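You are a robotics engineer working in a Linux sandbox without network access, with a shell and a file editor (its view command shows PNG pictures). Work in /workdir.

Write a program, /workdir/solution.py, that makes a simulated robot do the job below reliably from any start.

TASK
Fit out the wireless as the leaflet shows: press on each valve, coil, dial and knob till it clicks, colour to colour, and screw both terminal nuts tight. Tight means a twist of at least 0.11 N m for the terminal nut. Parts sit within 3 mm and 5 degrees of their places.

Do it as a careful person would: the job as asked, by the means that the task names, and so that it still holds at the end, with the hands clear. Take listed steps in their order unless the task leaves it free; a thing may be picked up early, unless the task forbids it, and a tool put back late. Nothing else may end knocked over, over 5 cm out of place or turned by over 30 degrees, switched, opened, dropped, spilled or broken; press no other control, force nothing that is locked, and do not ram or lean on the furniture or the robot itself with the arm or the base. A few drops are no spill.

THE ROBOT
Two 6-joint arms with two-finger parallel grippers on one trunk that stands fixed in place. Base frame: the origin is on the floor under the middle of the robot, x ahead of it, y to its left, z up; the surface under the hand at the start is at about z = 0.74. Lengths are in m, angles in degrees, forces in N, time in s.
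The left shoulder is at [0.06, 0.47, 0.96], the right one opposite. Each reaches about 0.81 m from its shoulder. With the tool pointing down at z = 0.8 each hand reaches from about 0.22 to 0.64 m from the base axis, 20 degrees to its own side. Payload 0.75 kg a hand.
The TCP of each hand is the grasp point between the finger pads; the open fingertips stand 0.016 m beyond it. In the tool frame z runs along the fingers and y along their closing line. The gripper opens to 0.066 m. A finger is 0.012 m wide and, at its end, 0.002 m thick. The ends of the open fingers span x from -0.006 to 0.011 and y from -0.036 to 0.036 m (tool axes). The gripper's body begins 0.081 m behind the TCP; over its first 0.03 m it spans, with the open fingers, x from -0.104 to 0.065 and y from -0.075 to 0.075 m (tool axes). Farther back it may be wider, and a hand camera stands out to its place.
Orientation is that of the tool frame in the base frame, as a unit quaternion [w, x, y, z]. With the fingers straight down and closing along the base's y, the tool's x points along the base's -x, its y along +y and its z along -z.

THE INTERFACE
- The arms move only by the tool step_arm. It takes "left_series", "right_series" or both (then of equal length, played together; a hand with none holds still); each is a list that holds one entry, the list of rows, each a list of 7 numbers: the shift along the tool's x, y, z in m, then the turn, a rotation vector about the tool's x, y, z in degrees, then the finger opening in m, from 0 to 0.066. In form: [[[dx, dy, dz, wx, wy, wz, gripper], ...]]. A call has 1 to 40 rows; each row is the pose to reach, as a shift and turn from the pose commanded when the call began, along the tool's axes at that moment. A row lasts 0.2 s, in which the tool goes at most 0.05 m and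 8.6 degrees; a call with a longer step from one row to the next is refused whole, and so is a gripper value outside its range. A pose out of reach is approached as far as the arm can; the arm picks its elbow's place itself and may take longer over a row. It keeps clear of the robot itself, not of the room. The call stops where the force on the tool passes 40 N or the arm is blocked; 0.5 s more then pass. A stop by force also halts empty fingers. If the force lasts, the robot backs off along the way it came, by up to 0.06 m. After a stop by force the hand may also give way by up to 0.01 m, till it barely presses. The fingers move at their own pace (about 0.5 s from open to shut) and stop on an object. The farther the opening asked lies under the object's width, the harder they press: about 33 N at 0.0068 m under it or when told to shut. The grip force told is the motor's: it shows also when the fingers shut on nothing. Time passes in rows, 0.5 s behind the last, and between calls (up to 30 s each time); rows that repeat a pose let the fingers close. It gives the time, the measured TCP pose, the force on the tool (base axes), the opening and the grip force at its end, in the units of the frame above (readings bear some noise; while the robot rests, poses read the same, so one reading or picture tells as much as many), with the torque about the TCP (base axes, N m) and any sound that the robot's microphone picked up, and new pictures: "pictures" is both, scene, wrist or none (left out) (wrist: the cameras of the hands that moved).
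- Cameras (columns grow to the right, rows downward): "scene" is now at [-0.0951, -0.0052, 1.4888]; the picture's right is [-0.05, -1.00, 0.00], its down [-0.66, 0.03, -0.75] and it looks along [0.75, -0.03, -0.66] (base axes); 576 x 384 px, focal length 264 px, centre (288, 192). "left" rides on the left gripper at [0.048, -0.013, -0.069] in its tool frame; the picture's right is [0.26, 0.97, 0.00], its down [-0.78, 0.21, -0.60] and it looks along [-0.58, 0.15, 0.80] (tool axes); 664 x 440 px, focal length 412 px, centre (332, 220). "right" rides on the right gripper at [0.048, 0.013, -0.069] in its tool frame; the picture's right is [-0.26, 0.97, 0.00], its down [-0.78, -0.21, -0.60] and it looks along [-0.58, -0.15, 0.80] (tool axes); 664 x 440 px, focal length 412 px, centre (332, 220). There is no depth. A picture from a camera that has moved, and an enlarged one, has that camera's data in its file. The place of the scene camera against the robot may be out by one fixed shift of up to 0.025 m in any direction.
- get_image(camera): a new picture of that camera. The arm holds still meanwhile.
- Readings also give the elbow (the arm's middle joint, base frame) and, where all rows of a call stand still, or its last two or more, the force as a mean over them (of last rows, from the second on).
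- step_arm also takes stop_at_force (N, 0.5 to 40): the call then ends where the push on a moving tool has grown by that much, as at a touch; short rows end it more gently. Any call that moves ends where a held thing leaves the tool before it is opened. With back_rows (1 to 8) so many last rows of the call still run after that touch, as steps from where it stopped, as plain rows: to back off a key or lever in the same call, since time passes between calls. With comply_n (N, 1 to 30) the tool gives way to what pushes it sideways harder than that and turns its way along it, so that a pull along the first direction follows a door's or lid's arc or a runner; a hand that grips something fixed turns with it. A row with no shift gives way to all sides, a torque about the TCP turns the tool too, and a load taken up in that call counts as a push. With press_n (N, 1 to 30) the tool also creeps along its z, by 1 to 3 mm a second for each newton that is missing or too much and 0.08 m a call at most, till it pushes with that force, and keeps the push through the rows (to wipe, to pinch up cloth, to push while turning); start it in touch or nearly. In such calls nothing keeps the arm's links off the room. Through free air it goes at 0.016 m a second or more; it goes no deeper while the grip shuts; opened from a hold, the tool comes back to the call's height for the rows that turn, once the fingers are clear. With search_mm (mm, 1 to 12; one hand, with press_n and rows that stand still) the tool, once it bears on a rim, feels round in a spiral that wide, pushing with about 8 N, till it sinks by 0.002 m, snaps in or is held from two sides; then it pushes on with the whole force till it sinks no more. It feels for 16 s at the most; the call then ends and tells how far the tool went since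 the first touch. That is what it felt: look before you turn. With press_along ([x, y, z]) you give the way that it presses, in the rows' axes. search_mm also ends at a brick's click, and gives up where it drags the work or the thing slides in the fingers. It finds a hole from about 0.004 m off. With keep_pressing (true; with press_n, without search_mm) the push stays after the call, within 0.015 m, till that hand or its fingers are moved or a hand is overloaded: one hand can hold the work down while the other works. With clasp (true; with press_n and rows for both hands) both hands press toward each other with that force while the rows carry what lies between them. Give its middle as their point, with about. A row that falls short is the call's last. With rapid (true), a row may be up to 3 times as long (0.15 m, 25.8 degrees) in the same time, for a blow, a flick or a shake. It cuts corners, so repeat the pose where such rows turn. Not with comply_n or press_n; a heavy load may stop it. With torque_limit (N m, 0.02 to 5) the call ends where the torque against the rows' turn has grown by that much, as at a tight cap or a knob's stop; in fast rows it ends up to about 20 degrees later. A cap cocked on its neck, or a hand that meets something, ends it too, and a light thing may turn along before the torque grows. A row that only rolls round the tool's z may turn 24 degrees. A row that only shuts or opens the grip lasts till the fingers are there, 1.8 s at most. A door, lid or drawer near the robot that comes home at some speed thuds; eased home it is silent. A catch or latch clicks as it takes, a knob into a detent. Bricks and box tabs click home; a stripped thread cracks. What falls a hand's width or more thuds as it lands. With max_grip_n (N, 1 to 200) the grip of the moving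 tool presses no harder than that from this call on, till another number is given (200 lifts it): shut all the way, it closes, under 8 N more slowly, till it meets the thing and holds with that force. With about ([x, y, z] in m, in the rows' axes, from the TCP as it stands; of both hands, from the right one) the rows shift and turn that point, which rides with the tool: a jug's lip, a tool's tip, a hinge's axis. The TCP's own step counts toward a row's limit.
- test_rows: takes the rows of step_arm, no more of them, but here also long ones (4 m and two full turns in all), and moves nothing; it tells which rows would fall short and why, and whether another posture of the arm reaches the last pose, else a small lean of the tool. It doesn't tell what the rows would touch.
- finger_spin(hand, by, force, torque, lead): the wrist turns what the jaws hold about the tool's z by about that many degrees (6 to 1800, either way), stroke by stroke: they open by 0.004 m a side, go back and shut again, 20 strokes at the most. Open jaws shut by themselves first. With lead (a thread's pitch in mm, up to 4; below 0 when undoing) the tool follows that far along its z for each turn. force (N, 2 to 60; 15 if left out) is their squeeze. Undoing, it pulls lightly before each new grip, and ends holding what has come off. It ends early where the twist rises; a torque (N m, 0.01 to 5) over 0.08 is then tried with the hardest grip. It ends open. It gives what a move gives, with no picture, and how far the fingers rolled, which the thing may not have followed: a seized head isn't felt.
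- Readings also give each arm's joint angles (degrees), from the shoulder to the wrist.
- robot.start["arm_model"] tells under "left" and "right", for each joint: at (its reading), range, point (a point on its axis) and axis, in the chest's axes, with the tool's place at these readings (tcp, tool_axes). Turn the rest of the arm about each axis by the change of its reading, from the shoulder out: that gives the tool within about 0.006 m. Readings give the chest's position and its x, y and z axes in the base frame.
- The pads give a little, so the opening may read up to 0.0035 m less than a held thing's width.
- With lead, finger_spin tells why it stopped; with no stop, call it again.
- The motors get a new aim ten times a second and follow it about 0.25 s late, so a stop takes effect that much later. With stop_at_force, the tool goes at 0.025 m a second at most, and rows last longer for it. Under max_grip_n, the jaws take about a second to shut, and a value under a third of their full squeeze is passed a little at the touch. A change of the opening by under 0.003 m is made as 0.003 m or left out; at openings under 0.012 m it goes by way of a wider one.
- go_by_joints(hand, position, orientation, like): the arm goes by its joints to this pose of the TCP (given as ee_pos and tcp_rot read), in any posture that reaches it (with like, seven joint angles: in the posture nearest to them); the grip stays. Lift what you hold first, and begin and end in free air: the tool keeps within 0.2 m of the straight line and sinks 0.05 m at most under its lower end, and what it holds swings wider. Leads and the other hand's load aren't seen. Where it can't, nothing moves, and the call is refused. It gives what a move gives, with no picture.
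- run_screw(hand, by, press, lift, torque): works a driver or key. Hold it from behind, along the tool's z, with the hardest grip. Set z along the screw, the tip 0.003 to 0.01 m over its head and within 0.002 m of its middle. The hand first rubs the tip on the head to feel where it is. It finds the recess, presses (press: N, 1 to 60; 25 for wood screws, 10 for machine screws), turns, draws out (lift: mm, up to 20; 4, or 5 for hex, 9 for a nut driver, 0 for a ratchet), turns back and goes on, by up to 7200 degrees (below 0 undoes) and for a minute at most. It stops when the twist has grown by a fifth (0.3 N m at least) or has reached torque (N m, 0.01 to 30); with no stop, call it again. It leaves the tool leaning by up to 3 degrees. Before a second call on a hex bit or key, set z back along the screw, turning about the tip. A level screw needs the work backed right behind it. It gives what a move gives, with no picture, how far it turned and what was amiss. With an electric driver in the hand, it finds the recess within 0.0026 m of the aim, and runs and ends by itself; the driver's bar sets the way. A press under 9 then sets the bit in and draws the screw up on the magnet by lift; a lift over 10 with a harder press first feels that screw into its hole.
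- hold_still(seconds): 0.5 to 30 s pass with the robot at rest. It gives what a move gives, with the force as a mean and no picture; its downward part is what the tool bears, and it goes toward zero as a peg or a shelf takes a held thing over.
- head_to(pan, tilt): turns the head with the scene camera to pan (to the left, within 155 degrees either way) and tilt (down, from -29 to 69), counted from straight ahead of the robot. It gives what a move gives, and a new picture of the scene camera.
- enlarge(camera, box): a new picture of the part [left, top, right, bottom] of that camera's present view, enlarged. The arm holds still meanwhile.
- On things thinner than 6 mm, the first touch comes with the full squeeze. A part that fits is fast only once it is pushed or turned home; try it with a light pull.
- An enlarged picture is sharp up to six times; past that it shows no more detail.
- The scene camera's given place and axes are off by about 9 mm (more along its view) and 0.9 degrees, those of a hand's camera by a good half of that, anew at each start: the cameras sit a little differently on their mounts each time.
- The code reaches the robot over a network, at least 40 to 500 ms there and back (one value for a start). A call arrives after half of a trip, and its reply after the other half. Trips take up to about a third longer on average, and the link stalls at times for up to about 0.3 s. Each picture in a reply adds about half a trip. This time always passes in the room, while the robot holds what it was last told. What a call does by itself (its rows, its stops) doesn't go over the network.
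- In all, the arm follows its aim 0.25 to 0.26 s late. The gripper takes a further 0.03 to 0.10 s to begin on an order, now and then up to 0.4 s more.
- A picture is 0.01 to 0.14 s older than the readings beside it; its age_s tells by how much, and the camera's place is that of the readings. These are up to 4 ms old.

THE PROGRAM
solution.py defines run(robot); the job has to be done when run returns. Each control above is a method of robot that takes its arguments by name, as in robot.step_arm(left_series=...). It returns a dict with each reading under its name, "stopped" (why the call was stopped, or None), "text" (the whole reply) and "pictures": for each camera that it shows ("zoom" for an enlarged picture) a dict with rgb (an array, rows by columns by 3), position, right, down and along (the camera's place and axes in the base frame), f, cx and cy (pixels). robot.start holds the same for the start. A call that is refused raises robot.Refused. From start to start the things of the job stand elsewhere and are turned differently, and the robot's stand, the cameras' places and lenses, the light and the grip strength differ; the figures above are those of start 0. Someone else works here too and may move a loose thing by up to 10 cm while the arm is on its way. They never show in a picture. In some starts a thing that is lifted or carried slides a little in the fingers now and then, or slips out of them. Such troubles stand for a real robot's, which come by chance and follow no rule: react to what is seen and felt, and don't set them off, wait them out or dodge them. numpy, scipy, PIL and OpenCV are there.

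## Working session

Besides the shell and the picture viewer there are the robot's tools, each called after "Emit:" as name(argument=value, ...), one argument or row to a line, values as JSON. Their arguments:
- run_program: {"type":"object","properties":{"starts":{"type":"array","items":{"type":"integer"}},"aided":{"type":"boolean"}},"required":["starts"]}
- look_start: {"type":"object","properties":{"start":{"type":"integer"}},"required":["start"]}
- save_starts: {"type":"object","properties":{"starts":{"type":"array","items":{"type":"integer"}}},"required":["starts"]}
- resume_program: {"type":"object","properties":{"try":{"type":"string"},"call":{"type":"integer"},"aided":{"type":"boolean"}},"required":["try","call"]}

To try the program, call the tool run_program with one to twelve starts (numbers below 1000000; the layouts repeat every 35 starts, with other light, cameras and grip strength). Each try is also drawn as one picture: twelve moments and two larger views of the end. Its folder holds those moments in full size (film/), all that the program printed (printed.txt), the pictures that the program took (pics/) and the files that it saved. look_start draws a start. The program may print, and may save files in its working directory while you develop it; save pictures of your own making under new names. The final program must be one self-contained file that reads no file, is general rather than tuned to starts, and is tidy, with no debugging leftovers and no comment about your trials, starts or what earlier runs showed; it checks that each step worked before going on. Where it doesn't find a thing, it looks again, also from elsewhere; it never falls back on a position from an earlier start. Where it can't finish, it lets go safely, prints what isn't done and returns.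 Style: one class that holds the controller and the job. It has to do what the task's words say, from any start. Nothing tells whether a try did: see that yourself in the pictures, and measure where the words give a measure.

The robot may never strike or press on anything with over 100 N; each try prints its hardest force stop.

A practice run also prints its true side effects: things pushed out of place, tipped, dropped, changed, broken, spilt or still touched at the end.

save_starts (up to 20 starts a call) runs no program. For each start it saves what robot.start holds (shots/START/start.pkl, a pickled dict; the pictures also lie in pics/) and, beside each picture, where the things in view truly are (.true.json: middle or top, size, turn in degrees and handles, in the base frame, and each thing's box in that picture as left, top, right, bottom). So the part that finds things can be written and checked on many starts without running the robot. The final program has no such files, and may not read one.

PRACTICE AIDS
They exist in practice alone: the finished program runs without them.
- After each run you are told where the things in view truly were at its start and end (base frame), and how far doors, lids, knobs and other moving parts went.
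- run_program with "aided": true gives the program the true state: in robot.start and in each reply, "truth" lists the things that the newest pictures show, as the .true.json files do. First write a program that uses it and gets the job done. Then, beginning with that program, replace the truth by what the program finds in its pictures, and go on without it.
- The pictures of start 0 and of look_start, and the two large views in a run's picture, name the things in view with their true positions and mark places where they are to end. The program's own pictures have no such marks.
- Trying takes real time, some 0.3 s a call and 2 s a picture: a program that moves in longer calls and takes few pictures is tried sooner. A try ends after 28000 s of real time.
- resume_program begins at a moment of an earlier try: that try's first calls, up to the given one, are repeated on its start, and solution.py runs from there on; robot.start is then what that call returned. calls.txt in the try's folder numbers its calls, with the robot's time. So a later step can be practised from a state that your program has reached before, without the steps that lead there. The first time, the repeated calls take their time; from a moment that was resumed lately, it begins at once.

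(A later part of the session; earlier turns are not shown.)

```bash
cd /workdir; cat src/d_motion.py src/e_sight.py
```

```text
# ---------------------------------------------------------------- the controller and the job

OFFSET, PLAY, CAMERA = ({hand: slice(k + 18 * i, k + 6 + 18 * i) for i, hand in enumerate(SIDE)} for k in (0, 6, 12))
WIRELESS, IN_HAND, HEAD, STATES = slice(36, 39), slice(39, 45), slice(45, 51), 51
PLAY_SIZE = np.radians([0.15, 0.15, 0.2, 0.4, 0.6, 0.3])
PINCH = np.array([0.002, 0.0, 0.008])
FOOTPRINT = np.array([0.18, 0.105])
SEARCH = lattice(range(-8, 9), range(-8, 9), range(-22, 23))
STROKE, TIGHT = np.radians(270), 0.3
LEANS = np.radians(np.arange(0, 79, 3))
Grasp = namedtuple("Grasp", "cost hand part lean heading goal turned")


class Fitter:
    def __init__(self, robot):
        self.robot = robot
        self.reply = robot.start
        self.aim = {hand: self.joints(hand) + self.lead(hand) for hand in SIDE}
        self.astray = {hand: np.zeros(6) for hand in SIDE}
        self.opening = {hand: WIDEST for hand in SIDE}
        self.last_seen = dict(self.aim)
        self.mount = dict(MOUNT)
        arm = np.r_[np.radians([1.2, 1.0, 1.2, 2.5, 2.5, 2.5]), PLAY_SIZE, [0.0007] * 3, np.radians([0.3] * 3)]
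        self.state = np.zeros(STATES)
        self.state[WIRELESS] = 0.56, 0.0, -np.pi / 2
        self.doubt = np.diag(np.r_[arm, arm, np.zeros(15)] ** 2)
        self.doubt[HEAD, HEAD] = spread(14, 0.7)
        self.head = None
        self.holder = self.held = self.origin = None
        self.loose, self.fitted, self.tight, self.calibrated = [], [], [], []
        self.wary = {hand: 0 * LEANS for hand in SIDE}
        self.clicks = 0
        self.ready = False

    # ------------------------------------------------------------ moving

    def call(self, name, **args):
        reply = getattr(self.robot, name)(**args)
        if "left_ee_pos" in reply:
            self.reply = reply
        self.clicks += any(word in str(reply.get("heard")) for word in ("snap", "click"))
        return reply

    def joints(self, hand):
        """The motors' angles, sharpened by the finer reading of the tool's place."""
        q = np.radians(self.reply[hand + "_joint angles"])[[0, 1, 3, 4, 5, 6]]
        q[[0, 3, 5]] *= -SIDE[hand]
        p, _, J = forward(hand, q)
        return q + J[:3].T @ np.linalg.solve(J[:3] @ J[:3].T + 0.005 * np.eye(3), self.reply[hand + "_ee_pos"] - p)

    def lead(self, hand):
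        """How far the motors' aims lie from the joints, told by the force readings of a hand that touches nothing."""
        _, R, J = forward(hand, self.joints(hand))
        wrench = np.r_[self.reply[hand + "_ft_force"], self.reply[hand + "_wrist_torque"]]
        return -wrench @ carried(-HAND * R[:, 2]) @ J / STIFFNESS

    def joint_errors(self, hand):
        return self.state[OFFSET[hand]] + self.state[PLAY[hand]]

    def posture(self, hand):
        return self.joints(hand) + self.joint_errors(hand)

    def pose(self, hand):
        return forward(hand, self.posture(hand))[:2]

    def width(self, hand):
        return self.reply[hand + "_gripper_width"]

    def play(self, hand, rows, aim, **options):
        """Play rows of shifts and turns that end at a joint aim."""
        rows = [[*row, self.opening[hand]] for row in np.round(np.array(rows) * [1, 1, 1, *[180 / np.pi] * 3], 5).tolist()]
        reply = self.call("step_arm", **{hand + "_series": [rows]}, **options)
        q, reply["short"] = self.joints(hand), any("out of reach" in key for key in reply)
        if reply["short"] or reply["stopped"]:
            aim, self.astray[hand] = q + sag(hand, q), np.zeros(6)
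        self.aim[hand] = aim if abs(aim[3] - q[3]) < 0.1 else inverse(hand, *forward(hand, aim)[:2], near=q)
        return reply

    def send(self, hand, aims, **options):
        """Go through a list of joint aims, with more rows where a step would be too long."""
        steps = [self.aim[hand]]
        for q in aims:
            (p0, R0, _), (p1, R1, _) = forward(hand, steps[-1]), forward(hand, q)
            n = int(max(np.linalg.norm(p1 - p0) / 0.045, np.linalg.norm(log(R0.T @ R1)) / 0.14)) + 1
            steps += list(np.linspace(steps[-1], q, n + 1)[1:])
        for k in range(1, len(steps), 20):
            (p0, R0, _), *poses = (forward(hand, q - sag(hand, q)) for q in [self.aim[hand], *steps[k:k + 20]])
            reply = self.play(hand, [np.r_[R0.T @ (p - p0), log(R0.T @ R)] for p, R, _ in poses], steps[k:k + 20][-1], **options)
            if reply["short"] or reply["stopped"]:
                break
        return reply

    def move(self, hand, *goals, step=0.03):
        """Go through postures in straight lines; where the arm falls short, as it may with a straight wrist, go on from there."""
        errors = self.joint_errors(hand)
        path = np.array([q - errors for a, b in zip((self.posture(hand), *goals), goals) for q in between(hand, a, b, step)])
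        for _ in range(4):
            reply = self.send(hand, leading(hand, self.joints(hand), self.aim[hand], path))
            if reply["stopped"] or not reply["short"]:
                break
            path = path[min(np.linalg.norm((path - self.joints(hand))[:, :3], axis=1).argmin() + 1, len(path) - 1):]
        if reply["stopped"] or reply["short"]:
            self.check_grip()
            raise RuntimeError(f"the {hand} hand does not get where it is to go")
        astray = self.joints(hand) + np.clip(self.lead(hand), *1.3 * friction(hand, path[-1])) - self.aim[hand]
        self.aim[hand], self.astray[hand] = self.aim[hand] + 0.25 * astray, 0.75 * astray

    def nudge(self, hand, tip, target, touch=False):
        """Bring a point of the tool to a target close by.

        The arm takes turns only coarsely, so this looks for the plain shift that drags the joints there through their friction.
        """
        q, (p, R, J), (aim_p, aim_R, aim_J) = self.joints(hand), forward(hand, self.posture(hand)), forward(hand, self.aim[hand])
        winding = np.linalg.solve(aim_J.T @ aim_J + 1e-5 * np.eye(6), aim_J[:3].T)
        (low, high), effect = friction(hand, q), (carried(R @ tip) @ J)[:3]
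        shift = way = target - p - R @ tip
        for cell in (0.001, 0.0002, 0.00005):
            shifts = shift + cell * SEARCH
            lead = self.aim[hand] + self.astray[hand] - q + shifts @ winding.T
            miss = (lead - np.clip(lead, low, high)) @ effect.T - way
            shift = shifts[(miss**2 @ [1, 1, 0.3] + (shifts - way) ** 2 @ [0.015, 0.015, 0.002]).argmin()]
        n = int(np.linalg.norm(shift) / 0.003) + 2
        rows = np.outer(np.arange(1, n + 1) / n, np.r_[shift @ aim_R, 0, 0, 0])
        if not self.play(hand, rows, inverse(hand, aim_p + shift, aim_R, near=self.aim[hand]))["stopped"] and not touch:
            moved = self.joints(hand) - q
            lead = np.select([moved > 0.002, moved < -0.002], [high, low], np.clip(self.lead(hand), low, high))
            self.astray[hand] += 0.6 * (self.joints(hand) + lead - self.aim[hand] - self.astray[hand])

    def roll(self, hand, by, **options):
        n = int(abs(by) / 0.4) + 1
        return self.play(hand, np.outer(np.arange(1, n + 1) / n, ROLL * by), self.aim[hand] + ROLL * by, **options)

    def set_fingers(self, hand, opening, **options):
        self.opening[hand] = float(min(opening, WIDEST))
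        return self.play(hand, np.zeros((3, 6)), self.aim[hand], **options)

    def push(self, hand, point, newtons):
        """Bear down that much harder at a point, by winding up each joint with the torque that it takes."""
        p, _, J = forward(hand, self.posture(hand))
        wind = (carried(point - p) @ J)[2] * -newtons / STIFFNESS
        return self.send(hand, [self.aim[hand] + wind * k for k in (1 / 3, 2 / 3, 1, 1)])

    def feel(self, hand):
        """Bear down lightly and feel round for the way in."""
        down = (-UP @ self.pose(hand)[1]).tolist()
        if not self.play(hand, np.zeros((3, 6)), self.aim[hand], press_n=8, search_mm=3, press_along=down)["stopped"]:
            self.aim[hand], self.astray[hand] = self.joints(hand) + self.lead(hand), np.zeros(6)

    def ease(self, hand):
        """Take all push off the joints."""
        slack = self.joints(hand) + friction(hand, self.aim[hand]).mean(0) - self.astray[hand]
        return self.send(hand, [self.aim[hand] + (slack - self.aim[hand]) * k for k in (1 / 3, 2 / 3, 1)])

    # ------------------------------------------------------------ keeping clear

    def wireless(self):
        x, y, heading = self.state[WIRELESS]
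        return np.array([x, y, TABLE]), turn(2, heading)

    def on_panel(self, place, height=0.0):
        """A part of the place's kind, upright at that height over the place."""
        t, R = self.wireless()
        return Part(place.kind, t + R @ [*place.at, PANEL] / 1000 + height * UP, R)

    def pillars(self, but=None):
        """All that stands on the table and the panel, but for one part or place, as rows of x, y, radius, foot, top."""
        parts = [part for part in self.loose if part is not but]
        parts += [self.on_panel(place, place.kind.home) for place in self.fitted if place is not but]
        rows = [[*(t + R[:, 1] * y / 1000)[:2], r / 1000, t[2], t[2] + top / 1000] for kind, t, R in parts for y, r, top in kind.pillars]
        for place in PLACES:
            if place not in self.fitted and place is not but:
                t = self.on_panel(place).t
                rows.append([*t[:2], 0.018 if place.kind in VALVES.values() else 0.01, t[2], t[2] + place.kind.meets])
        return np.array(rows).reshape(-1, 5)

    def clearance(self, points, pillars, slack=0.0):
        """The least gap between the points and anything; slack lets each come nearer to what lies flat under it."""
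        t, R = self.wireless()
        z = points[:, 2] - TABLE
        chassis = np.maximum((np.abs((points - t) @ R[:, :2]) - FOOTPRINT).max(1), z + slack - PANEL / 1000)
        trunk = np.maximum(points[:, 0] - 0.21, z - 0.1)
        aside = np.hypot(points[:, :1] - pillars[:, 0], points[:, 1:2] - pillars[:, 1]) - pillars[:, 2]
        return min(gaps.min() for gaps in (z + slack, chassis, trunk, np.maximum(aside, points[:, 2:] - pillars[:, 4])))

    def room(self, points, pillars):
        """The least gap, seen from above, between the points and the wireless or a pillar."""
        t, R = self.wireless()
        aside = np.hypot(points[:, :1] - pillars[:, 0], points[:, 1:2] - pillars[:, 1]) - pillars[:, 2]
        return min(aside.min(), (np.abs((points - t) @ R[:, :2]) - FOOTPRINT).max(1).min())

    def skin(self, hand):
        """Points round the hand and what it holds, in the tool frame."""
        points = hand_points(hand, self.width(hand))
        if self.holder == hand:
            kind, t, R = self.in_hand()
            points = np.vstack([points, t + body_of(kind) @ R.T])
        return points

    def travel(self, hand, goal):
        """Go to a posture: straight up as far as it takes to clear everything, across, and straight down."""
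        ends = [(q, forward(hand, q)[0]) for q in (self.posture(hand), goal)]
        points, pillars = self.skin(hand), self.pillars()
        for height in min(p[2] for _, p in ends) + np.arange(0, 0.25, 0.015):
            stops = [shifted(hand, q, np.r_[p[:2], max(p[2], height)]) for q, p in ends]
            poses = (forward(hand, q) for q in stops[:1] + between(hand, *stops, 0.025))
            if all(self.clearance(p + points @ R.T, pillars) > 0.022 for p, R, _ in poses):
                break
        way = [q for q, (_, p) in zip(stops, ends) if p[2] < height]
        self.move(hand, *way, goal)

    def park(self, hand):
        home = np.array([0.35, 0.42 * SIDE[hand], 1.0])
        if np.linalg.norm(self.pose(hand)[0] - home) > 0.03:
            self.travel(hand, inverse(hand, home, tool_axes(0, 0.15)))

    def park_both(self):
        for hand in sorted(SIDE, key=lambda hand: -self.pose(hand)[0][2]):
            self.park(hand)

    # ------------------------------------------------------------ seeing

    def camera(self, hand):
        """The place and axes of a hand's camera in the tool frame."""
        (t, R), error = self.mount[hand], self.state[CAMERA[hand]]
        return t + error[:3], exp(error[3:]) @ R

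    def in_hand(self):
        """The held part in the tool frame."""
        (kind, t, R), error = self.held, self.state[IN_HAND]
        return Part(kind, t + error[:3], exp(error[3:]) @ R)

    def carrying(self):
        """The held part in the base frame."""
        (p, axes), (kind, t, R) = self.pose(self.holder), self.in_hand()
        return Part(kind, p + axes @ t, axes @ R)

    def forget(self, block, doubt):
        self.doubt[block] = self.doubt[:, block] = 0
        self.doubt[block, block] = doubt

    def jostle(self, by=0.0005):
        """Allow for the wireless having been pushed by about that much."""
        self.doubt[WIRELESS, WIRELESS] += np.diag([by, by, 4 * by]) ** 2

    def age(self, hand):
        """Let the play that was last seen in the joints fade with the way they have gone since."""
        q, k = self.joints(hand), PLAY[hand]
        keep = np.exp(-np.linalg.norm(q - self.last_seen[hand]) / 0.8 - 0.01)
        self.state[k] *= keep
        self.doubt[k] *= keep
        self.doubt[:, k] *= keep
        self.doubt[k, k] += np.diag(PLAY_SIZE**2) * (1 - keep**2)
        self.last_seen[hand] = q

    def eye(self, camera):
        """The place and axes of a camera in the base frame."""
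        if camera == "scene":
            return self.head.t + self.state[HEAD][:3], exp(self.state[HEAD][3:]) @ self.head.R
        (p, axes), (t, R) = self.pose(camera), self.camera(camera)
        return p + axes @ t, axes @ R

    def view(self, camera, picture):
        return view_of(picture, *self.eye(camera))

    def picture(self, camera, at=None, zoom=1.0):
        """A new picture, enlarged round a point by zoom."""
        if camera in SIDE:
            self.age(camera)
        if zoom == 1:
            return self.call("get_image", camera=camera)["pictures"][camera]
        whole = self.view(camera, self.robot.start["pictures"][camera])
        half = np.array(whole.rgb.shape[1::-1]) / (2 * zoom)
        middle = np.clip(project(whole, at), half, (2 * zoom - 1) * half)
        return self.call("enlarge", camera=camera, box=np.r_[middle - half, middle + half].astype(int).tolist())["pictures"]["zoom"]

    def hands_in(self, camera):
        """Clouds of points that stand in a camera's way: its own fingers, and the other hands and forearms."""
        hulls = []
        for hand in SIDE:
            (p, R), points = self.pose(hand), hand_points(hand, self.width(hand))
            hulls += [p + part @ R.T for part in finger_hulls(self.width(hand))]
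            if hand != camera:
                joint = lattice(*[[-0.03, 0.03]] * 3)
                hulls += [p + points[points[:, 2] < -0.06] @ R.T, np.vstack([p - HAND * R[:, 2] + joint, self.reply[hand + "_elbow"] + joint])]
        return hulls

    def seeming(self, camera, t):
        """How errors in the state make a thing at t seem shifted and turned to a camera."""
        H, from_eye = np.zeros((6, STATES)), -carried(t - self.eye(camera)[0])
        if camera == "scene":
            H[:, HEAD] = from_eye
        else:
            p, R, J = forward(camera, self.posture(camera))
            H[:, OFFSET[camera]] = H[:, PLAY[camera]] = -carried(t - p) @ J
            H[:, CAMERA[camera]] = from_eye @ np.kron(np.eye(2), R)
        return H

    def swaying(self, t):
        """How errors in the state shift and turn the held part at t."""
        p, R, J = forward(self.holder, self.posture(self.holder))
        H = np.zeros((6, STATES))
        H[:, OFFSET[self.holder]] = H[:, PLAY[self.holder]] = carried(t - p) @ J
        H[:, IN_HAND] = np.kron(np.eye(2), R)
        return H

    def correct(self, expect, outline, blur, agree):
        """Fit an outline and take the result into the state.

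        expect() gives the view, the thing's pose, and how errors in the state bear on that pose.
        """
        for final in (False, True):
            view, t, R, H = expect()
            expected = H @ self.doubt @ H.T + blur
            fit = locate(view, outline, t, R, expected * 4)
            if fit is None or fit.agree < agree:
                return None
            firm = np.linalg.inv(expected)
            gain = self.doubt @ H.T @ firm
            self.state += gain @ fit.shift
            if final or np.abs(fit.shift * [1, 1, 1, 0.2, 0.2, 0.2]).max() < 0.006:
                self.doubt -= gain @ (expected - np.linalg.inv(fit.weight / 4 + firm)) @ gain.T
                return fit

    def fitted_hulls(self):
        return [t + body_of(kind) @ R.T for kind, t, R in (self.on_panel(place, place.kind.home) for place in self.fitted)]

    def hidden_by_parts(self):
        """The pillars of the fitted parts in the frame of the wireless."""
        return [(x, y + dy, r + 1, PANEL - 1, PANEL + kind.home * 1000 + top + 1)
                for kind, (x, y) in self.fitted for dy, r, top in kind.pillars]

    def see_wireless(self, camera, picture):
        def expect():
            t, R = self.wireless()
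            H, hulls = self.seeming(camera, t), self.hands_in(camera)
            H[[0, 1, 5], WIRELESS] = np.eye(3)
            if self.holder:
                kind, at, axes = self.carrying()
                hulls.append(at + body_of(kind) @ axes.T)
            return blinded(self.view(camera, picture), hulls), t, R, H

        return self.correct(expect, partial(wireless_outline, pillars=self.hidden_by_parts()), spread(0.1, 0.03), 0.5)

    def see_held(self, camera, picture):
        def expect():
            (_, t, R), view = self.carrying(), self.view(camera, picture)
            nearer = [hull for hull in self.fitted_hulls() if (hull.mean(0) - t)[:2] @ (view.t - t)[:2] > 0]
            view = blinded(view, self.hands_in(camera) + nearer if camera != self.holder else [])
            return view, t, R, self.seeming(camera, t) + self.swaying(t)

        top, own = self.held.kind.pillars[0][2], camera == self.holder
        lever, ray = carried(-top / 2000 * UP), np.r_[self.carrying().t - self.eye(camera)[0], 0, 0, 0]
        blur = lever @ spread(0.2, 0.8 if own else 70 / top) @ lever.T + np.outer(ray, ray) * (0.015 if own else 0.03) ** 2
        return self.correct(expect, self.held.kind.outline, blur, 0.5 if own else 0.6)

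    def see_fingers(self, hand):
        """Find where the camera sits on the hand, from the fingers at two openings."""
        sights, (t, R) = [], MOUNT[hand]
        for opening in (0.03, WIDEST):
            picture = self.set_fingers(hand, opening, pictures="wrist")["pictures"][hand]
            sights.append((view_of(picture, t, R), partial(finger_outline, self.width(hand))))
        pose = np.zeros(3), np.eye(3), spread(4, 0.4)
        depths = np.outer(np.arange(-0.012, 0.013, 0.003), np.r_[R[:, 2], 0, 0, 0])
        fit = max((align(sights, *pose, vote(*sight, *pose, 70, depths)[1]) for sight in sights), key=lambda fit: fit.agree)
        if fit.agree > 0.55:
            self.mount[hand] = fit.R.T @ (t - fit.t), fit.R.T @ R
        return fit.agree > 0.55

    def viewpoint(self, hand, point, distance, lean, heading):
        """The tool pose at which the hand's camera looks at a point from that distance, leaning more if it must."""
        t, axes = MOUNT[hand]
        for lean in np.arange(lean, 1.2, 0.05):
            R = tool_axes(heading, lean)
            p = point - R @ (t + distance * axes[:, 2])
            if stretch(hand, p, R) < 0.575:
                break
        return p, R

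    def find_wireless(self):
        """Search the head's picture for the wireless, which faces the robot more or less; gives that picture."""
        for tilt in (48, 42, 54):
            if self.head is None or tilt != 48:
                self.head = view_of(self.call("head_to", pan=0, tilt=tilt)["pictures"]["scene"])
            t, R = self.wireless()[0], turn(2, -np.pi / 2)
            picture = self.picture("scene", t - [0.04, 0, 0], 2.8)
            if self.doubt[WIRELESS, WIRELESS].any() and self.see_wireless("scene", picture):
                return picture
            outline, headings = partial(wireless_outline, pillars=self.hidden_by_parts()), np.radians(np.arange(-40, 41, 4))
            found = vote(self.view("scene", picture), outline, t, R, spread([100, 100, 1], [0.1, 0.1, 4]), 96, np.outer(headings, ROLL))[1]
            self.state[WIRELESS] = *(t + found[:3])[:2], azimuth(R[:, 0]) + found[5]
            self.forget(WIRELESS, np.diag([0.04, 0.04, 0.05]) ** 2)
            if self.see_wireless("scene", picture):
                return picture
        raise RuntimeError("the wireless is not to be seen")

    def calibrate(self, hand):
        """Look at the wireless from several postures, to learn the errors of the arm's joints."""
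        good = 0
        for lean, distance, swing in ((20, 0.33, 0), (25, 0.26, 30), (50, 0.28, 0), (10, 0.24, -25), (30, 0.36, 15), (15, 0.3, -10)):
            t, R = self.wireless()
            point = t + R @ [-0.04 * SIDE[hand], 0.01, 0.06 + max(0.0, np.radians(lean - 35) * distance)]
            heading = azimuth(point - SHOULDER[hand]) + np.radians(swing) * SIDE[hand]
            self.travel(hand, inverse(hand, *self.viewpoint(hand, point, distance, np.radians(lean), heading)))
            good += self.see_wireless(hand, self.picture(hand)) is not None
            if good == 4:
                self.calibrated.append(hand)
                return self.park(hand)
        raise RuntimeError(f"the {hand} camera does not see the wireless")
```

```bash
cd /workdir; cat src/f_find.py src/g_plan.py
```

```text
    # ------------------------------------------------------------ finding the loose parts

    def clear_view(self, camera, picture):
        """A view without the hands and the parts that are on the wireless."""
        return blinded(self.view(camera, picture), self.hands_in(camera) + self.fitted_hulls())

    def ground(self, view):
        """The points of the table and the panel that a view shows."""
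        (t, R), (rows, columns) = self.wireless(), view.rgb.shape[:2]
        pixels = lattice(np.arange(0, columns, 3), np.arange(0, rows, 3), [0])[:, :2]
        rays = np.c_[(pixels - view.c) / view.f, np.ones(len(pixels))] @ view.R.T
        rays /= np.minimum(rays[:, 2:], -1e-3)
        low, high = (np.c_[view.t[:2] + rays[:, :2] * (z - view.t[2]), np.full(len(rays), z)] for z in (TABLE, TABLE + PANEL / 1000))
        under, panel = ((np.abs((points - t) @ R[:, :2]) < FOOTPRINT).all(1) for points in (low, high))
        table = ~panel & ~under & (np.abs(low[:, :2] - [0.54, 0]) < [0.33, 0.58]).all(1)
        table &= (low[:, 0] < t[0] + 0.22) | (np.abs(low[:, 1] - t[1]) > 0.2)
        return np.vstack([low[table], high[panel]])

    def survey_views(self):
        """Views of the table, first from the head and then from the hands."""
        yield self.clear_view("scene", self.find_wireless())
        for side in SIDE.values():
            yield self.clear_view("scene", self.picture("scene", np.array([0.5, 0.3 * side, TABLE]), 780 / self.head.f))
        for x, y, swing in ((0.62, 0.3, -30), (0.62, 0.32, 35), (0.42, 0.25, 0), (0.55, 0.05, 0)):
            for hand, side in SIDE.items():
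                point = np.array([x, y * side, TABLE])
                heading = azimuth(point - SHOULDER[hand]) + np.radians(swing) * side
                self.travel(hand, inverse(hand, *self.viewpoint(hand, point, 0.34, 0.1, heading)))
                view = self.clear_view(hand, self.picture(hand))
                self.park(hand)
                yield view

    def missing(self):
        """The kinds of the parts that are neither on the wireless nor known on the table."""
        kinds = [place.kind for place in PLACES if place not in self.fitted]
        for part in self.loose:
            kinds.remove(part.kind)
        return kinds

    def survey(self, least=3):
        """Find all the loose parts anew, in that many views or more."""
        self.park_both()
        kinds, found = {place.kind for place in PLACES if place not in self.fitted}, []
        for count, view in enumerate(self.survey_views(), 1):
            found += spot(view, kinds, self.ground(view))
            self.loose = []
            for _, part in sorted(found, key=lambda scored: -scored[0]):
                if part.kind in self.missing() and all(np.linalg.norm(part.t - other.t) > 0.022 for other in self.loose):
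                    self.loose.append(part)
            if count >= least and not self.missing():
                break

    def vantage(self, hand, part, heading):
        """A roomy posture in which a hand's camera has a part in plain sight, looking about along a heading."""
        top, points, options = part.kind.pillars[0][2] / 1000, hand_points(hand, WIDEST), []
        target, pillars, others = part.t + top / 3 * UP, self.pillars(), self.pillars(part)
        for back, lean, swing in lattice([0, 0.04, 0.08, 0.12, 0.16], [0.2, 0.4, 0.6], [0, -0.3, 0.3]):
            p, R = self.viewpoint(hand, target, 0.17 + top + back, lean, heading + swing)
            hidden = self.clearance(np.linspace(target, p + R @ MOUNT[hand][0], 16)[2:], others) < 0.008
            cost = (back / 0.04) ** 2 + (1 + R[2, 2]) * 30 + (swing / 0.3) ** 2 + 10 * hidden
            options.append((cost + self.strain(hand, p - 0.015 * UP, R, points, pillars), p, R))
        cost, p, R = min(options, key=lambda option: option[0])
        if cost == np.inf:
            raise RuntimeError(f"the {part.kind.name} cannot be looked at from close by")
        return inverse(hand, p, R)

    def inspect(self, hand, part, heading):
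        """Look at a part and its neighbours from close by; gives the part as it is now seen."""
        k = next(k for k, other in enumerate(self.loose) if other is part)
        self.opening[hand] = WIDEST
        for swing in (0, 0.5, -0.5):
            self.travel(hand, self.vantage(hand, part, heading + swing))
            view = self.clear_view(hand, self.picture(hand))
            seen = [settle(view, other, 8, 15) or (0, None) for other in self.loose]
            if seen[k][0] > 0.52:
                self.loose = [new if agree > 0.6 or old is part else old for old, (agree, new) in zip(self.loose, seen)]
                return self.loose[k]
        raise RuntimeError(f"the {part.kind.name} is not where it was")

    def seems_gone(self, part):
        """Whether the head has a clear view of a part's place and does not see the part there."""
        agree, seen = settle(self.clear_view("scene", self.picture("scene", part.t + 0.03 * UP, 6.0)), part, 5, 10) or (0, None)
        return seen is not None and agree < 0.4

    # ------------------------------------------------------------ planning

    def grip_pose(self, part, lean, heading):
        """The tool pose at which a part is held; a leaning hand holds it higher, to keep its tips off the ground."""
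        R = tool_axes(heading, lean)
        return part.t + (part.kind.grip + 0.005 * min(lean, 0.5)) * UP - R @ PINCH, R

    def strain(self, hand, p, R, points, pillars, reserve=0.0):
        """The cost of a tool pose, from the arm's stretch, the wrist's twist, the room round the hand and the shoulder's way."""
        reach = stretch(hand, p, R)
        if not 0.26 < reach < 0.601:
            return np.inf
        gap, q = self.clearance(p + points @ R.T, pillars, 0.015 * (points[:, 2] > -0.012)), seed(hand, p, R)
        spare = LOWEST - (q - self.state[OFFSET[hand]])[1]
        if gap < 0.001 or spare < 0 or q[4] > 2.1:
            return np.inf
        lack = np.array([reach - 0.53, 0.016 - gap, 0.06 + reserve - spare]) / [0.025, 0.003, 0.02]
        return (np.maximum(lack, 0) ** 2).sum() + 1.5 * q[3] ** 2

    def grips(self, hand, part, but=None, taking=False):
        """For each lean, the least cost of holding a part as it stands, and the heading that gives it.

        A flat part turns to fit the fingers that take it, and has a little play on its pins. Pressing takes a reserve of way.
        """
        radial, pillars = azimuth(part.t - SHOULDER[hand]), self.pillars(but)
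        points = hand_points(hand, min(WIDEST, part.kind.width + (0.016 if taking else 0.009)))
        if part.kind.flat:
            skews = np.arange(-5, 6) * np.radians(5 if taking else 1.2)
            headings, extra = half_turns_off(azimuth(part.R[:, 1])) + skews, (skews / (0.1 if taking else 0.022)) ** 2
        else:
            swings = np.radians(np.arange(-90, 91, 10))
            headings, extra = radial + swings, swings**2
        costs = np.array([[self.strain(hand, *self.grip_pose(part, lean, heading), points, pillars, 0 if taking else 0.04)
                           for heading in headings] for lean in LEANS]) + extra + LEANS[:, None] ** 2
        return costs.min(1), headings[costs.argmin(1)]

    def transfer(self, hand, part, pick, goal, put):
        """The best grasp for taking a part to where goal stands, given the grips at both ends."""
        costs = pick[0] + put[0] + self.wary[hand]
        k = costs.argmin()
        return Grasp(costs[k], hand, part, LEANS[k], pick[1][k], goal, turn(2, put[1][k] - np.pi / 2 * part.kind.flat))

    def free_spots(self, kind):
        """Parts of a kind at the roomiest spots before the wireless, where one may be set down to be taken afresh."""
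        pillars, foot = self.pillars(), body_of(kind) * [1, 1, 0]
        for y in (0.0, 0.14, -0.14):
            spots = lattice([0.38, 0.35, 0.32], y + np.array([0, 0.03, -0.03]), [TABLE])
            room = np.array([min(0.045, self.room(t + foot, pillars)) for t in spots])
            if room.max() > 0.025:
                yield Part(kind, spots[room.argmax()], turn(2, -np.pi / 2))

    def plan(self, place):
        """Choose a part for a place and a grasp that takes it there, or first to a spot where it is better got at."""
        parts = [part for part in self.loose if part.kind is place.kind]
        if not parts:
            raise RuntimeError(f"no {place.kind.name} is to be seen")
        places = [place] + [other for other in PLACES if other.kind is place.kind and other not in self.fitted + [place]]
        picks = [{hand: self.grips(hand, part, part, True) for hand in SIDE} for part in parts]
        puts = [{hand: self.grips(hand, self.on_panel(other, other.kind.home), other) for hand in SIDE} for other in places]
        spots = [(spot, {hand: self.grips(hand, spot, None, True) for hand in SIDE}) for spot in self.free_spots(place.kind)]

        def best(part, pick, goal, put):
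            return min((self.transfer(hand, part, pick[hand], goal, put[hand]) for hand in SIDE), key=lambda grasp: grasp.cost)

        def route(part, pick, other, put):
            goal = self.on_panel(other, other.kind.home)
            grasps = [best(part, pick, goal, put)]
            for spot, grips in spots:
                first = best(part, pick, spot, grips)
                grasps.append(first._replace(cost=first.cost + best(spot, grips, goal, put).cost + 12))
            return min(grasps, key=lambda grasp: grasp.cost)

        routes = [[route(part, pick, other, put) for part, pick in zip(parts, picks)] for other, put in zip(places, puts)]
        costs = np.minimum([[grasp.cost for grasp in row] for row in routes], 1e3)
        costs[0] = costs[0] * 1.1 - 1e4
        grasp = routes[0][linear_sum_assignment(costs)[1][0]]
        if grasp.cost == np.inf:
            raise RuntimeError(f"no hand can get at the {place.kind.name}")
        return grasp

    def forecast(self, places):
        """What it would cost to fit these places in this order."""
        loose, fitted, total = self.loose, self.fitted, 0.0
        try:
            for place in places:
                grasp = self.plan(place)
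                total += grasp.cost
                self.loose, self.fitted = [part for part in self.loose if part is not grasp.part], self.fitted + [place]
        except RuntimeError:
            total = np.inf
        self.loose, self.fitted = loose, fitted
        return total

    def in_order(self):
        """The places step by step as the leaflet shows them, each step from the end where the parts are best got at."""
        for step in LEAFLET:
            cost = self.forecast(step)
            yield from step[::-1] if cost > 20 and self.forecast(step[::-1]) < cost - 5 else step
```

```bash
cd /workdir; cat src/h_job.py src/z_run.py
```

```text
    # ------------------------------------------------------------ handling the parts

    def bring(self, goal, height=0.0):
        """The posture that has the held part that high over where goal stands."""
        (_, t, R), near = self.in_hand(), self.posture(self.holder)
        if np.linalg.norm(self.carrying().t - goal.t) > 0.05:
            return inverse(self.holder, goal.t + height * UP, goal.R @ R.T, t)
        return inverse(self.holder, goal.t + height * UP, goal.R @ R.T, t, 1.0 if goal.kind.flat else 0.02, near)

    def take(self, grasp):
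        """Pick a part up as planned; gives where it is to go."""
        _, hand, part, lean, heading, goal, _ = grasp
        kind, tall = part.kind, part.kind.grip > 0.03
        place = next((place for place in PLACES if np.linalg.norm(self.on_panel(place).t - goal.t) < 0.012), None)
        for again in (False, True):
            part = self.inspect(hand, part, heading)
            pick, put = self.grips(hand, part, part, True), self.grips(hand, goal, place, place is None)
            cost, _, _, lean, heading, _, turned = self.transfer(hand, part, pick, goal, put)
            if cost == np.inf:
                raise RuntimeError(f"the {hand} hand cannot get at the {kind.name}")
            p, R = self.grip_pose(part, lean, heading)
            self.opening[hand] = min(WIDEST, kind.width + 0.016)
            self.travel(hand, inverse(hand, p + (kind.pillars[0][2] / 1000 - kind.grip + 0.025) * UP, R))
            if again or not tall or not self.seems_gone(part):
                break
        self.wary[hand] += 4 * (np.abs(LEANS - lean) < 0.1)
        self.loose = [other for other in self.loose if other is not part]
        self.move(hand, inverse(hand, p + 0.013 * UP, R, near=self.posture(hand)), step=0.006)
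        for height in (0.005, 0.0):
            agree, seen = settle(self.view(hand, self.picture(hand)), part, 3, 5) or (0, None)
            if seen and agree < (0.2 if tall else 0.35):
                raise RuntimeError(f"the {kind.name} is no longer where it was")
            if agree > 0.5:
                part = seen
            self.nudge(hand, PINCH, self.grip_pose(part, lean, heading)[0] + R @ PINCH + height * UP)
        self.close_on(hand, part)
        self.origin = Part(kind, np.r_[part.t[:2], TABLE], self.carrying().R)
        self.move(hand, shifted(hand, self.posture(hand), self.pose(hand)[0] + 0.02 * UP), step=0.006)
        self.check_grip()
        self.see_held(hand, self.picture(hand))
        return goal._replace(R=turned)

    def close_on(self, hand, part):
        """Shut the fingers on a part that stands upright between them."""
        kind = part.kind
        self.set_fingers(hand, 0.0)
        if abs(self.width(hand) - kind.width) > 0.006:
            raise RuntimeError(f"the {kind.name} is not in the fingers")
        p, R = self.pose(hand)
        upright = R.T @ turn(2, azimuth(R[:, 1]) - np.pi / 2 * (1 + kind.flat))
        pinch = R.T @ (part.t + kind.grip * UP - p) * [1, 0, 1]
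        self.holder, self.held = hand, Part(kind, pinch - kind.grip * upright[:, 2], upright)
        self.state[IN_HAND] = 0
        self.loosen()

    def regrip(self, place):
        """Let the held part settle on its place, and take a fresh hold of it."""
        hand, part = self.holder, self.on_panel(place, place.kind.home + 0.001)
        self.let_go()
        for _ in range(2):
            self.nudge(hand, PINCH, part.t + (part.kind.grip + 0.003) * UP)
        self.close_on(hand, part)

    def loosen(self):
        """Allow for the part having shifted and pivoted between the pads."""
        lever = carried(self.in_hand().t - PINCH)
        self.forget(IN_HAND, lever @ spread([2.5, 0.5, 2.5], [1, 4, 1]) @ lever.T)

    def check_grip(self):
        if self.holder and self.width(self.holder) < self.held.kind.width - 0.008:
            name, self.holder = self.held.kind.name, None
            raise RuntimeError(f"the {name} has slipped out")

    def let_go(self):
        """Open the fingers round the held part; gives it as it stands."""
        hand, part = self.holder, self.carrying()
        self.ease(hand)
        self.set_fingers(hand, part.kind.width + 0.009)
        self.holder = None
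        return part

    def set_down(self, goal):
        """Stand the held part on the table."""
        hand = self.holder
        self.travel(hand, self.bring(goal, 0.015))
        self.loosen()
        self.see_held(hand, self.picture(hand))
        self.move(hand, self.bring(goal, 0.008), step=0.004)
        for height in (0.003, -0.002):
            self.nudge(hand, self.in_hand().t, goal.t + height * UP, touch=height < 0)
        kind, t, R = self.let_go()
        self.loose.append(Part(kind, np.r_[t[:2], TABLE], turn(2, azimuth(R[:, 0]))))
        self.park(hand)

    def watch(self, place):
        """Bring the free hand to where its camera sees a place from beside the hand that works there."""
        hand, target, pillars = OTHER[self.holder], self.on_panel(place, 0.012).t, self.pillars(place)
        p, R = self.pose(self.holder)
        busy = p + hand_points(self.holder, self.width(self.holder)) @ R.T
        busy, own, options = np.vstack([busy, busy - 0.02 * UP]), hand_points(hand, WIDEST), []
        for distance, lean, swing in lattice([0.2, 0.25, 0.3], [0.25, 0.5], np.radians(np.arange(-75, 76, 15))):
            at, axes = self.viewpoint(hand, target, distance, lean, azimuth(target - SHOULDER[hand]) + swing)
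            points, sight = at + own @ axes.T, np.linspace(target, at + axes @ MOUNT[hand][0], 16)[2:]
            gaps = np.array([cdist(points, busy).min() - 0.03, self.clearance(points, pillars) - 0.02,
                             cdist(sight, busy).min() - 0.005, self.clearance(sight, pillars)])
            cost = (np.maximum(0, 0.02 - gaps) ** 2).sum() / 0.005**2 + 3 * np.cos(azimuth(axes[:, 1]) - azimuth(R[:, 1])) ** 2
            if gaps[:2].min() > 0 and stretch(hand, at, axes) < 0.59:
                options.append((cost + 20 * distance + swing**2 + seed(hand, at, axes)[3] ** 2, at, axes))
        if not options:
            raise RuntimeError("there is no room for the other hand to watch")
        self.opening[hand] = WIDEST
        self.travel(hand, inverse(hand, *min(options, key=lambda option: option[0])[1:]))

    def look(self, place):
        """Look at the wireless and the held part from two or three sides, till both are seen."""
        self.check_grip()
        for push in (0.0005, 0.003, 0.008):
            self.loosen()
            self.jostle(push)
            seen = []
            for camera, zoom in ((self.holder, 1.0), (OTHER[self.holder], 1.8), ("scene", 6.0)):
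                if camera != "scene" or place.kind.grip > 0.03 or not all(seen[0]):
                    picture = self.picture(camera, self.carrying().t + 0.01 * UP, zoom)
                    seen.append([self.see_wireless(camera, picture), self.see_held(camera, picture)])
            if all(map(any, zip(*seen))):
                return
        raise RuntimeError(f"the {place.kind.name} and its place are not both to be seen")

    def set_in(self, place, turned, feel):
        """Lower the held part onto its place, by sight alone or also by feel; tells whether it is seen to have gone on."""
        hand, kind = self.holder, place.kind

        def goal():
            part = self.on_panel(place, kind.meets)
            return part._replace(R=part.R @ turned)

        def lower(height):
            self.nudge(hand, self.in_hand().t, goal().t + height * UP, touch=height < 0.001)
            return self.carrying().t - goal().t

        self.move(hand, self.bring(goal(), 0.02), self.bring(goal(), 0.015), step=0.004)
        lower(min(0.008, (self.carrying().t - goal().t)[2] - 0.002))
        self.look(place)
        off = self.carrying().t - goal().t
        for _ in range(4):
            if off[2] < 0.001 or off[2] < 0.0045 and np.linalg.norm(off[:2]) < 0.0006:
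                break
            off = lower(min(0.0035, off[2] - 0.001))
        if feel:
            self.feel(hand)
        else:
            lower(-0.0025)
            lower(-0.0065)
        self.look(place)
        return (self.carrying().t - goal().t)[2] < -0.0015

    def press(self, place, clicks):
        """Press the held part down, if need be with a fresh hold; tells whether a click followed that many earlier ones."""
        hand = self.holder
        for again in (False, True):
            if again:
                self.regrip(place)
            for _ in range(12):
                force, height = self.reply[hand + "_ft_force"][2], (self.carrying().t - self.on_panel(place).t)[2]
                if self.clicks > clicks or force > (33 if height < 0.006 else 11) or self.push(hand, self.carrying().t, 3.0)["stopped"]:
                    break
            if self.clicks > clicks or not -0.02 < height < 0.004:
                break
        return self.clicks > clicks

    def fit(self, place):
        """Fetch a part for a place and put it on."""
        for _ in range(3):
            goal = self.take(self.plan(place))
            if goal.t[2] > TABLE + 0.02:
                break
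            self.set_down(goal)
        else:
            raise RuntimeError(f"the {place.kind.name} cannot be brought to its place")
        hand, clicks, turned = self.holder, self.clicks, self.wireless()[1].T @ goal.R
        self.travel(hand, self.bring(goal, place.kind.meets - place.kind.home + 0.026))
        self.watch(place)
        self.look(place)
        for attempt in range(7):
            if self.set_in(place, turned, attempt in (2, 4, 6)) and (place.kind is NUT or self.press(place, clicks)):
                self.let_go()
                return self.fitted.append(place)
        raise RuntimeError(f"the {place.kind.name} does not go onto its place")

    def grip_nut(self, hand, place, tip, angle):
        """Roll the open hand to an angle and shut it on the nut that sits on a post, with the point tip on the nut's axis."""
        self.set_fingers(hand, 0.04)
        self.roll(hand, angle - self.aim[hand][5])
        if abs(angle) < 0.5:
            self.jostle()
            if not self.see_wireless(hand, self.picture(hand)):
                raise RuntimeError("the wireless is not where it was")
        for _ in range(3):
            (p, R), target = self.pose(hand), self.on_panel(place, 0.016).t
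            if np.linalg.norm((p + R @ tip - target) * [1, 1, 0.8]) < 0.002:
                break
            self.nudge(hand, tip, target)
            self.ease(hand)
        self.set_fingers(hand, 0.0)
        if abs(self.width(hand) - NUT.width) > 0.004:
            raise RuntimeError("the terminal nut is not in the fingers")

    def tighten(self, hand):
        """Turn a gripped nut on in small steps; gives the twist that was reached, which includes the wrist's friction."""
        twists = [0.0, 0.0]
        while np.mean(twists[-2:]) < TIGHT and twists[-1] < 1.3 * TIGHT and self.aim[hand][5] < 0.5:
            twists.append(-np.dot(self.roll(hand, 0.05)[hand + "_wrist_torque"], self.pose(hand)[1][:, 2]))
        return max(np.mean(sorted(twists)[-2:]), max(twists) / 1.3)

    def screw(self, place):
        """Turn the nut that sits on a post down till it is tight."""
        nut, tip = self.on_panel(place, 0.016).t, PINCH * [0, 0, 1]
        hand = min(SIDE, key=lambda hand: np.linalg.norm(nut - SHOULDER[hand]))
        upright = (tool_axes(azimuth(nut - SHOULDER[hand]), lean) for lean in np.arange(0, 0.6, 0.01))
        R = next(R for R in upright if stretch(hand, nut - R @ tip, R) < 0.592)
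        self.opening[hand] = 0.044
        self.travel(hand, inverse(hand, nut + 0.04 * UP, R, tip))
        self.jostle()
        if not self.see_wireless(hand, self.picture(hand)):
            raise RuntimeError("the wireless is not where it was")
        self.move(hand, inverse(hand, self.on_panel(place, 0.022).t, R, tip), step=0.004)
        enough = TIGHT
        for _ in range(18):
            self.grip_nut(hand, place, tip, -STROKE / 2)
            if self.roll(hand, STROKE, torque_limit=0.08)["stopped"]:
                self.grip_nut(hand, place, PINCH, -0.3)
                twist = self.tighten(hand)
                if twist >= enough:
                    self.set_fingers(hand, 0.044)
                    return self.tight.append(place)
                enough = 0.8 * TIGHT if twist > 0.8 * TIGHT else TIGHT
        raise RuntimeError("the terminal nut does not get tight")

    # ------------------------------------------------------------ the job

    def withdraw(self):
        """Put back what is held, and take both hands away."""
        for hand in SIDE:
            if hand != self.holder and self.opening[hand] == 0:
                self.set_fingers(hand, self.width(hand) + 0.012)
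            q, (p, _) = self.posture(hand), self.pose(hand)
            if p[2] < 0.93:
                self.move(hand, shifted(hand, q, np.r_[p[:2], 0.95]), step=0.012)
            if hand != self.holder:
                self.park(hand)
        if self.holder:
            self.check_grip()
            self.set_down(self.origin)

    def prepare(self):
        """Empty the hands, learn the errors of the arms, and find everything."""
        self.withdraw()
        for hand in SIDE:
            if hand not in self.calibrated:
                self.see_fingers(hand)
                self.find_wireless()
                self.calibrate(hand)
        self.survey()
        self.ready = True

    def attempt(self, step, *args):
        """Take a step of the job, starting afresh after each mishap; tells whether it worked."""
        for _ in range(6):
            try:
                if not self.ready:
                    self.prepare()
                self.park_both()
                step(*args)
                return True
            except (RuntimeError, self.robot.Refused) as mishap:
                print(f"Mishap: {mishap}.")
                self.ready = False
        return False

    def run(self):
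        for place in self.in_order():
            if self.attempt(self.fit, place) and place.kind is NUT:
                self.attempt(self.screw, place)
            self.wary = {hand: 0 * LEANS for hand in SIDE}
        self.attempt(self.withdraw)
        undone = [f"a {place.kind.name} is not fitted" for place in PLACES if place not in self.fitted]
        undone += ["a terminal nut is not tight" for place in self.fitted if place.kind is NUT and place not in self.tight]
        print("Not done: " + "; ".join(undone) + "." if undone else "The wireless is fitted out.")

def run(robot):
    Fitter(robot).run()
```

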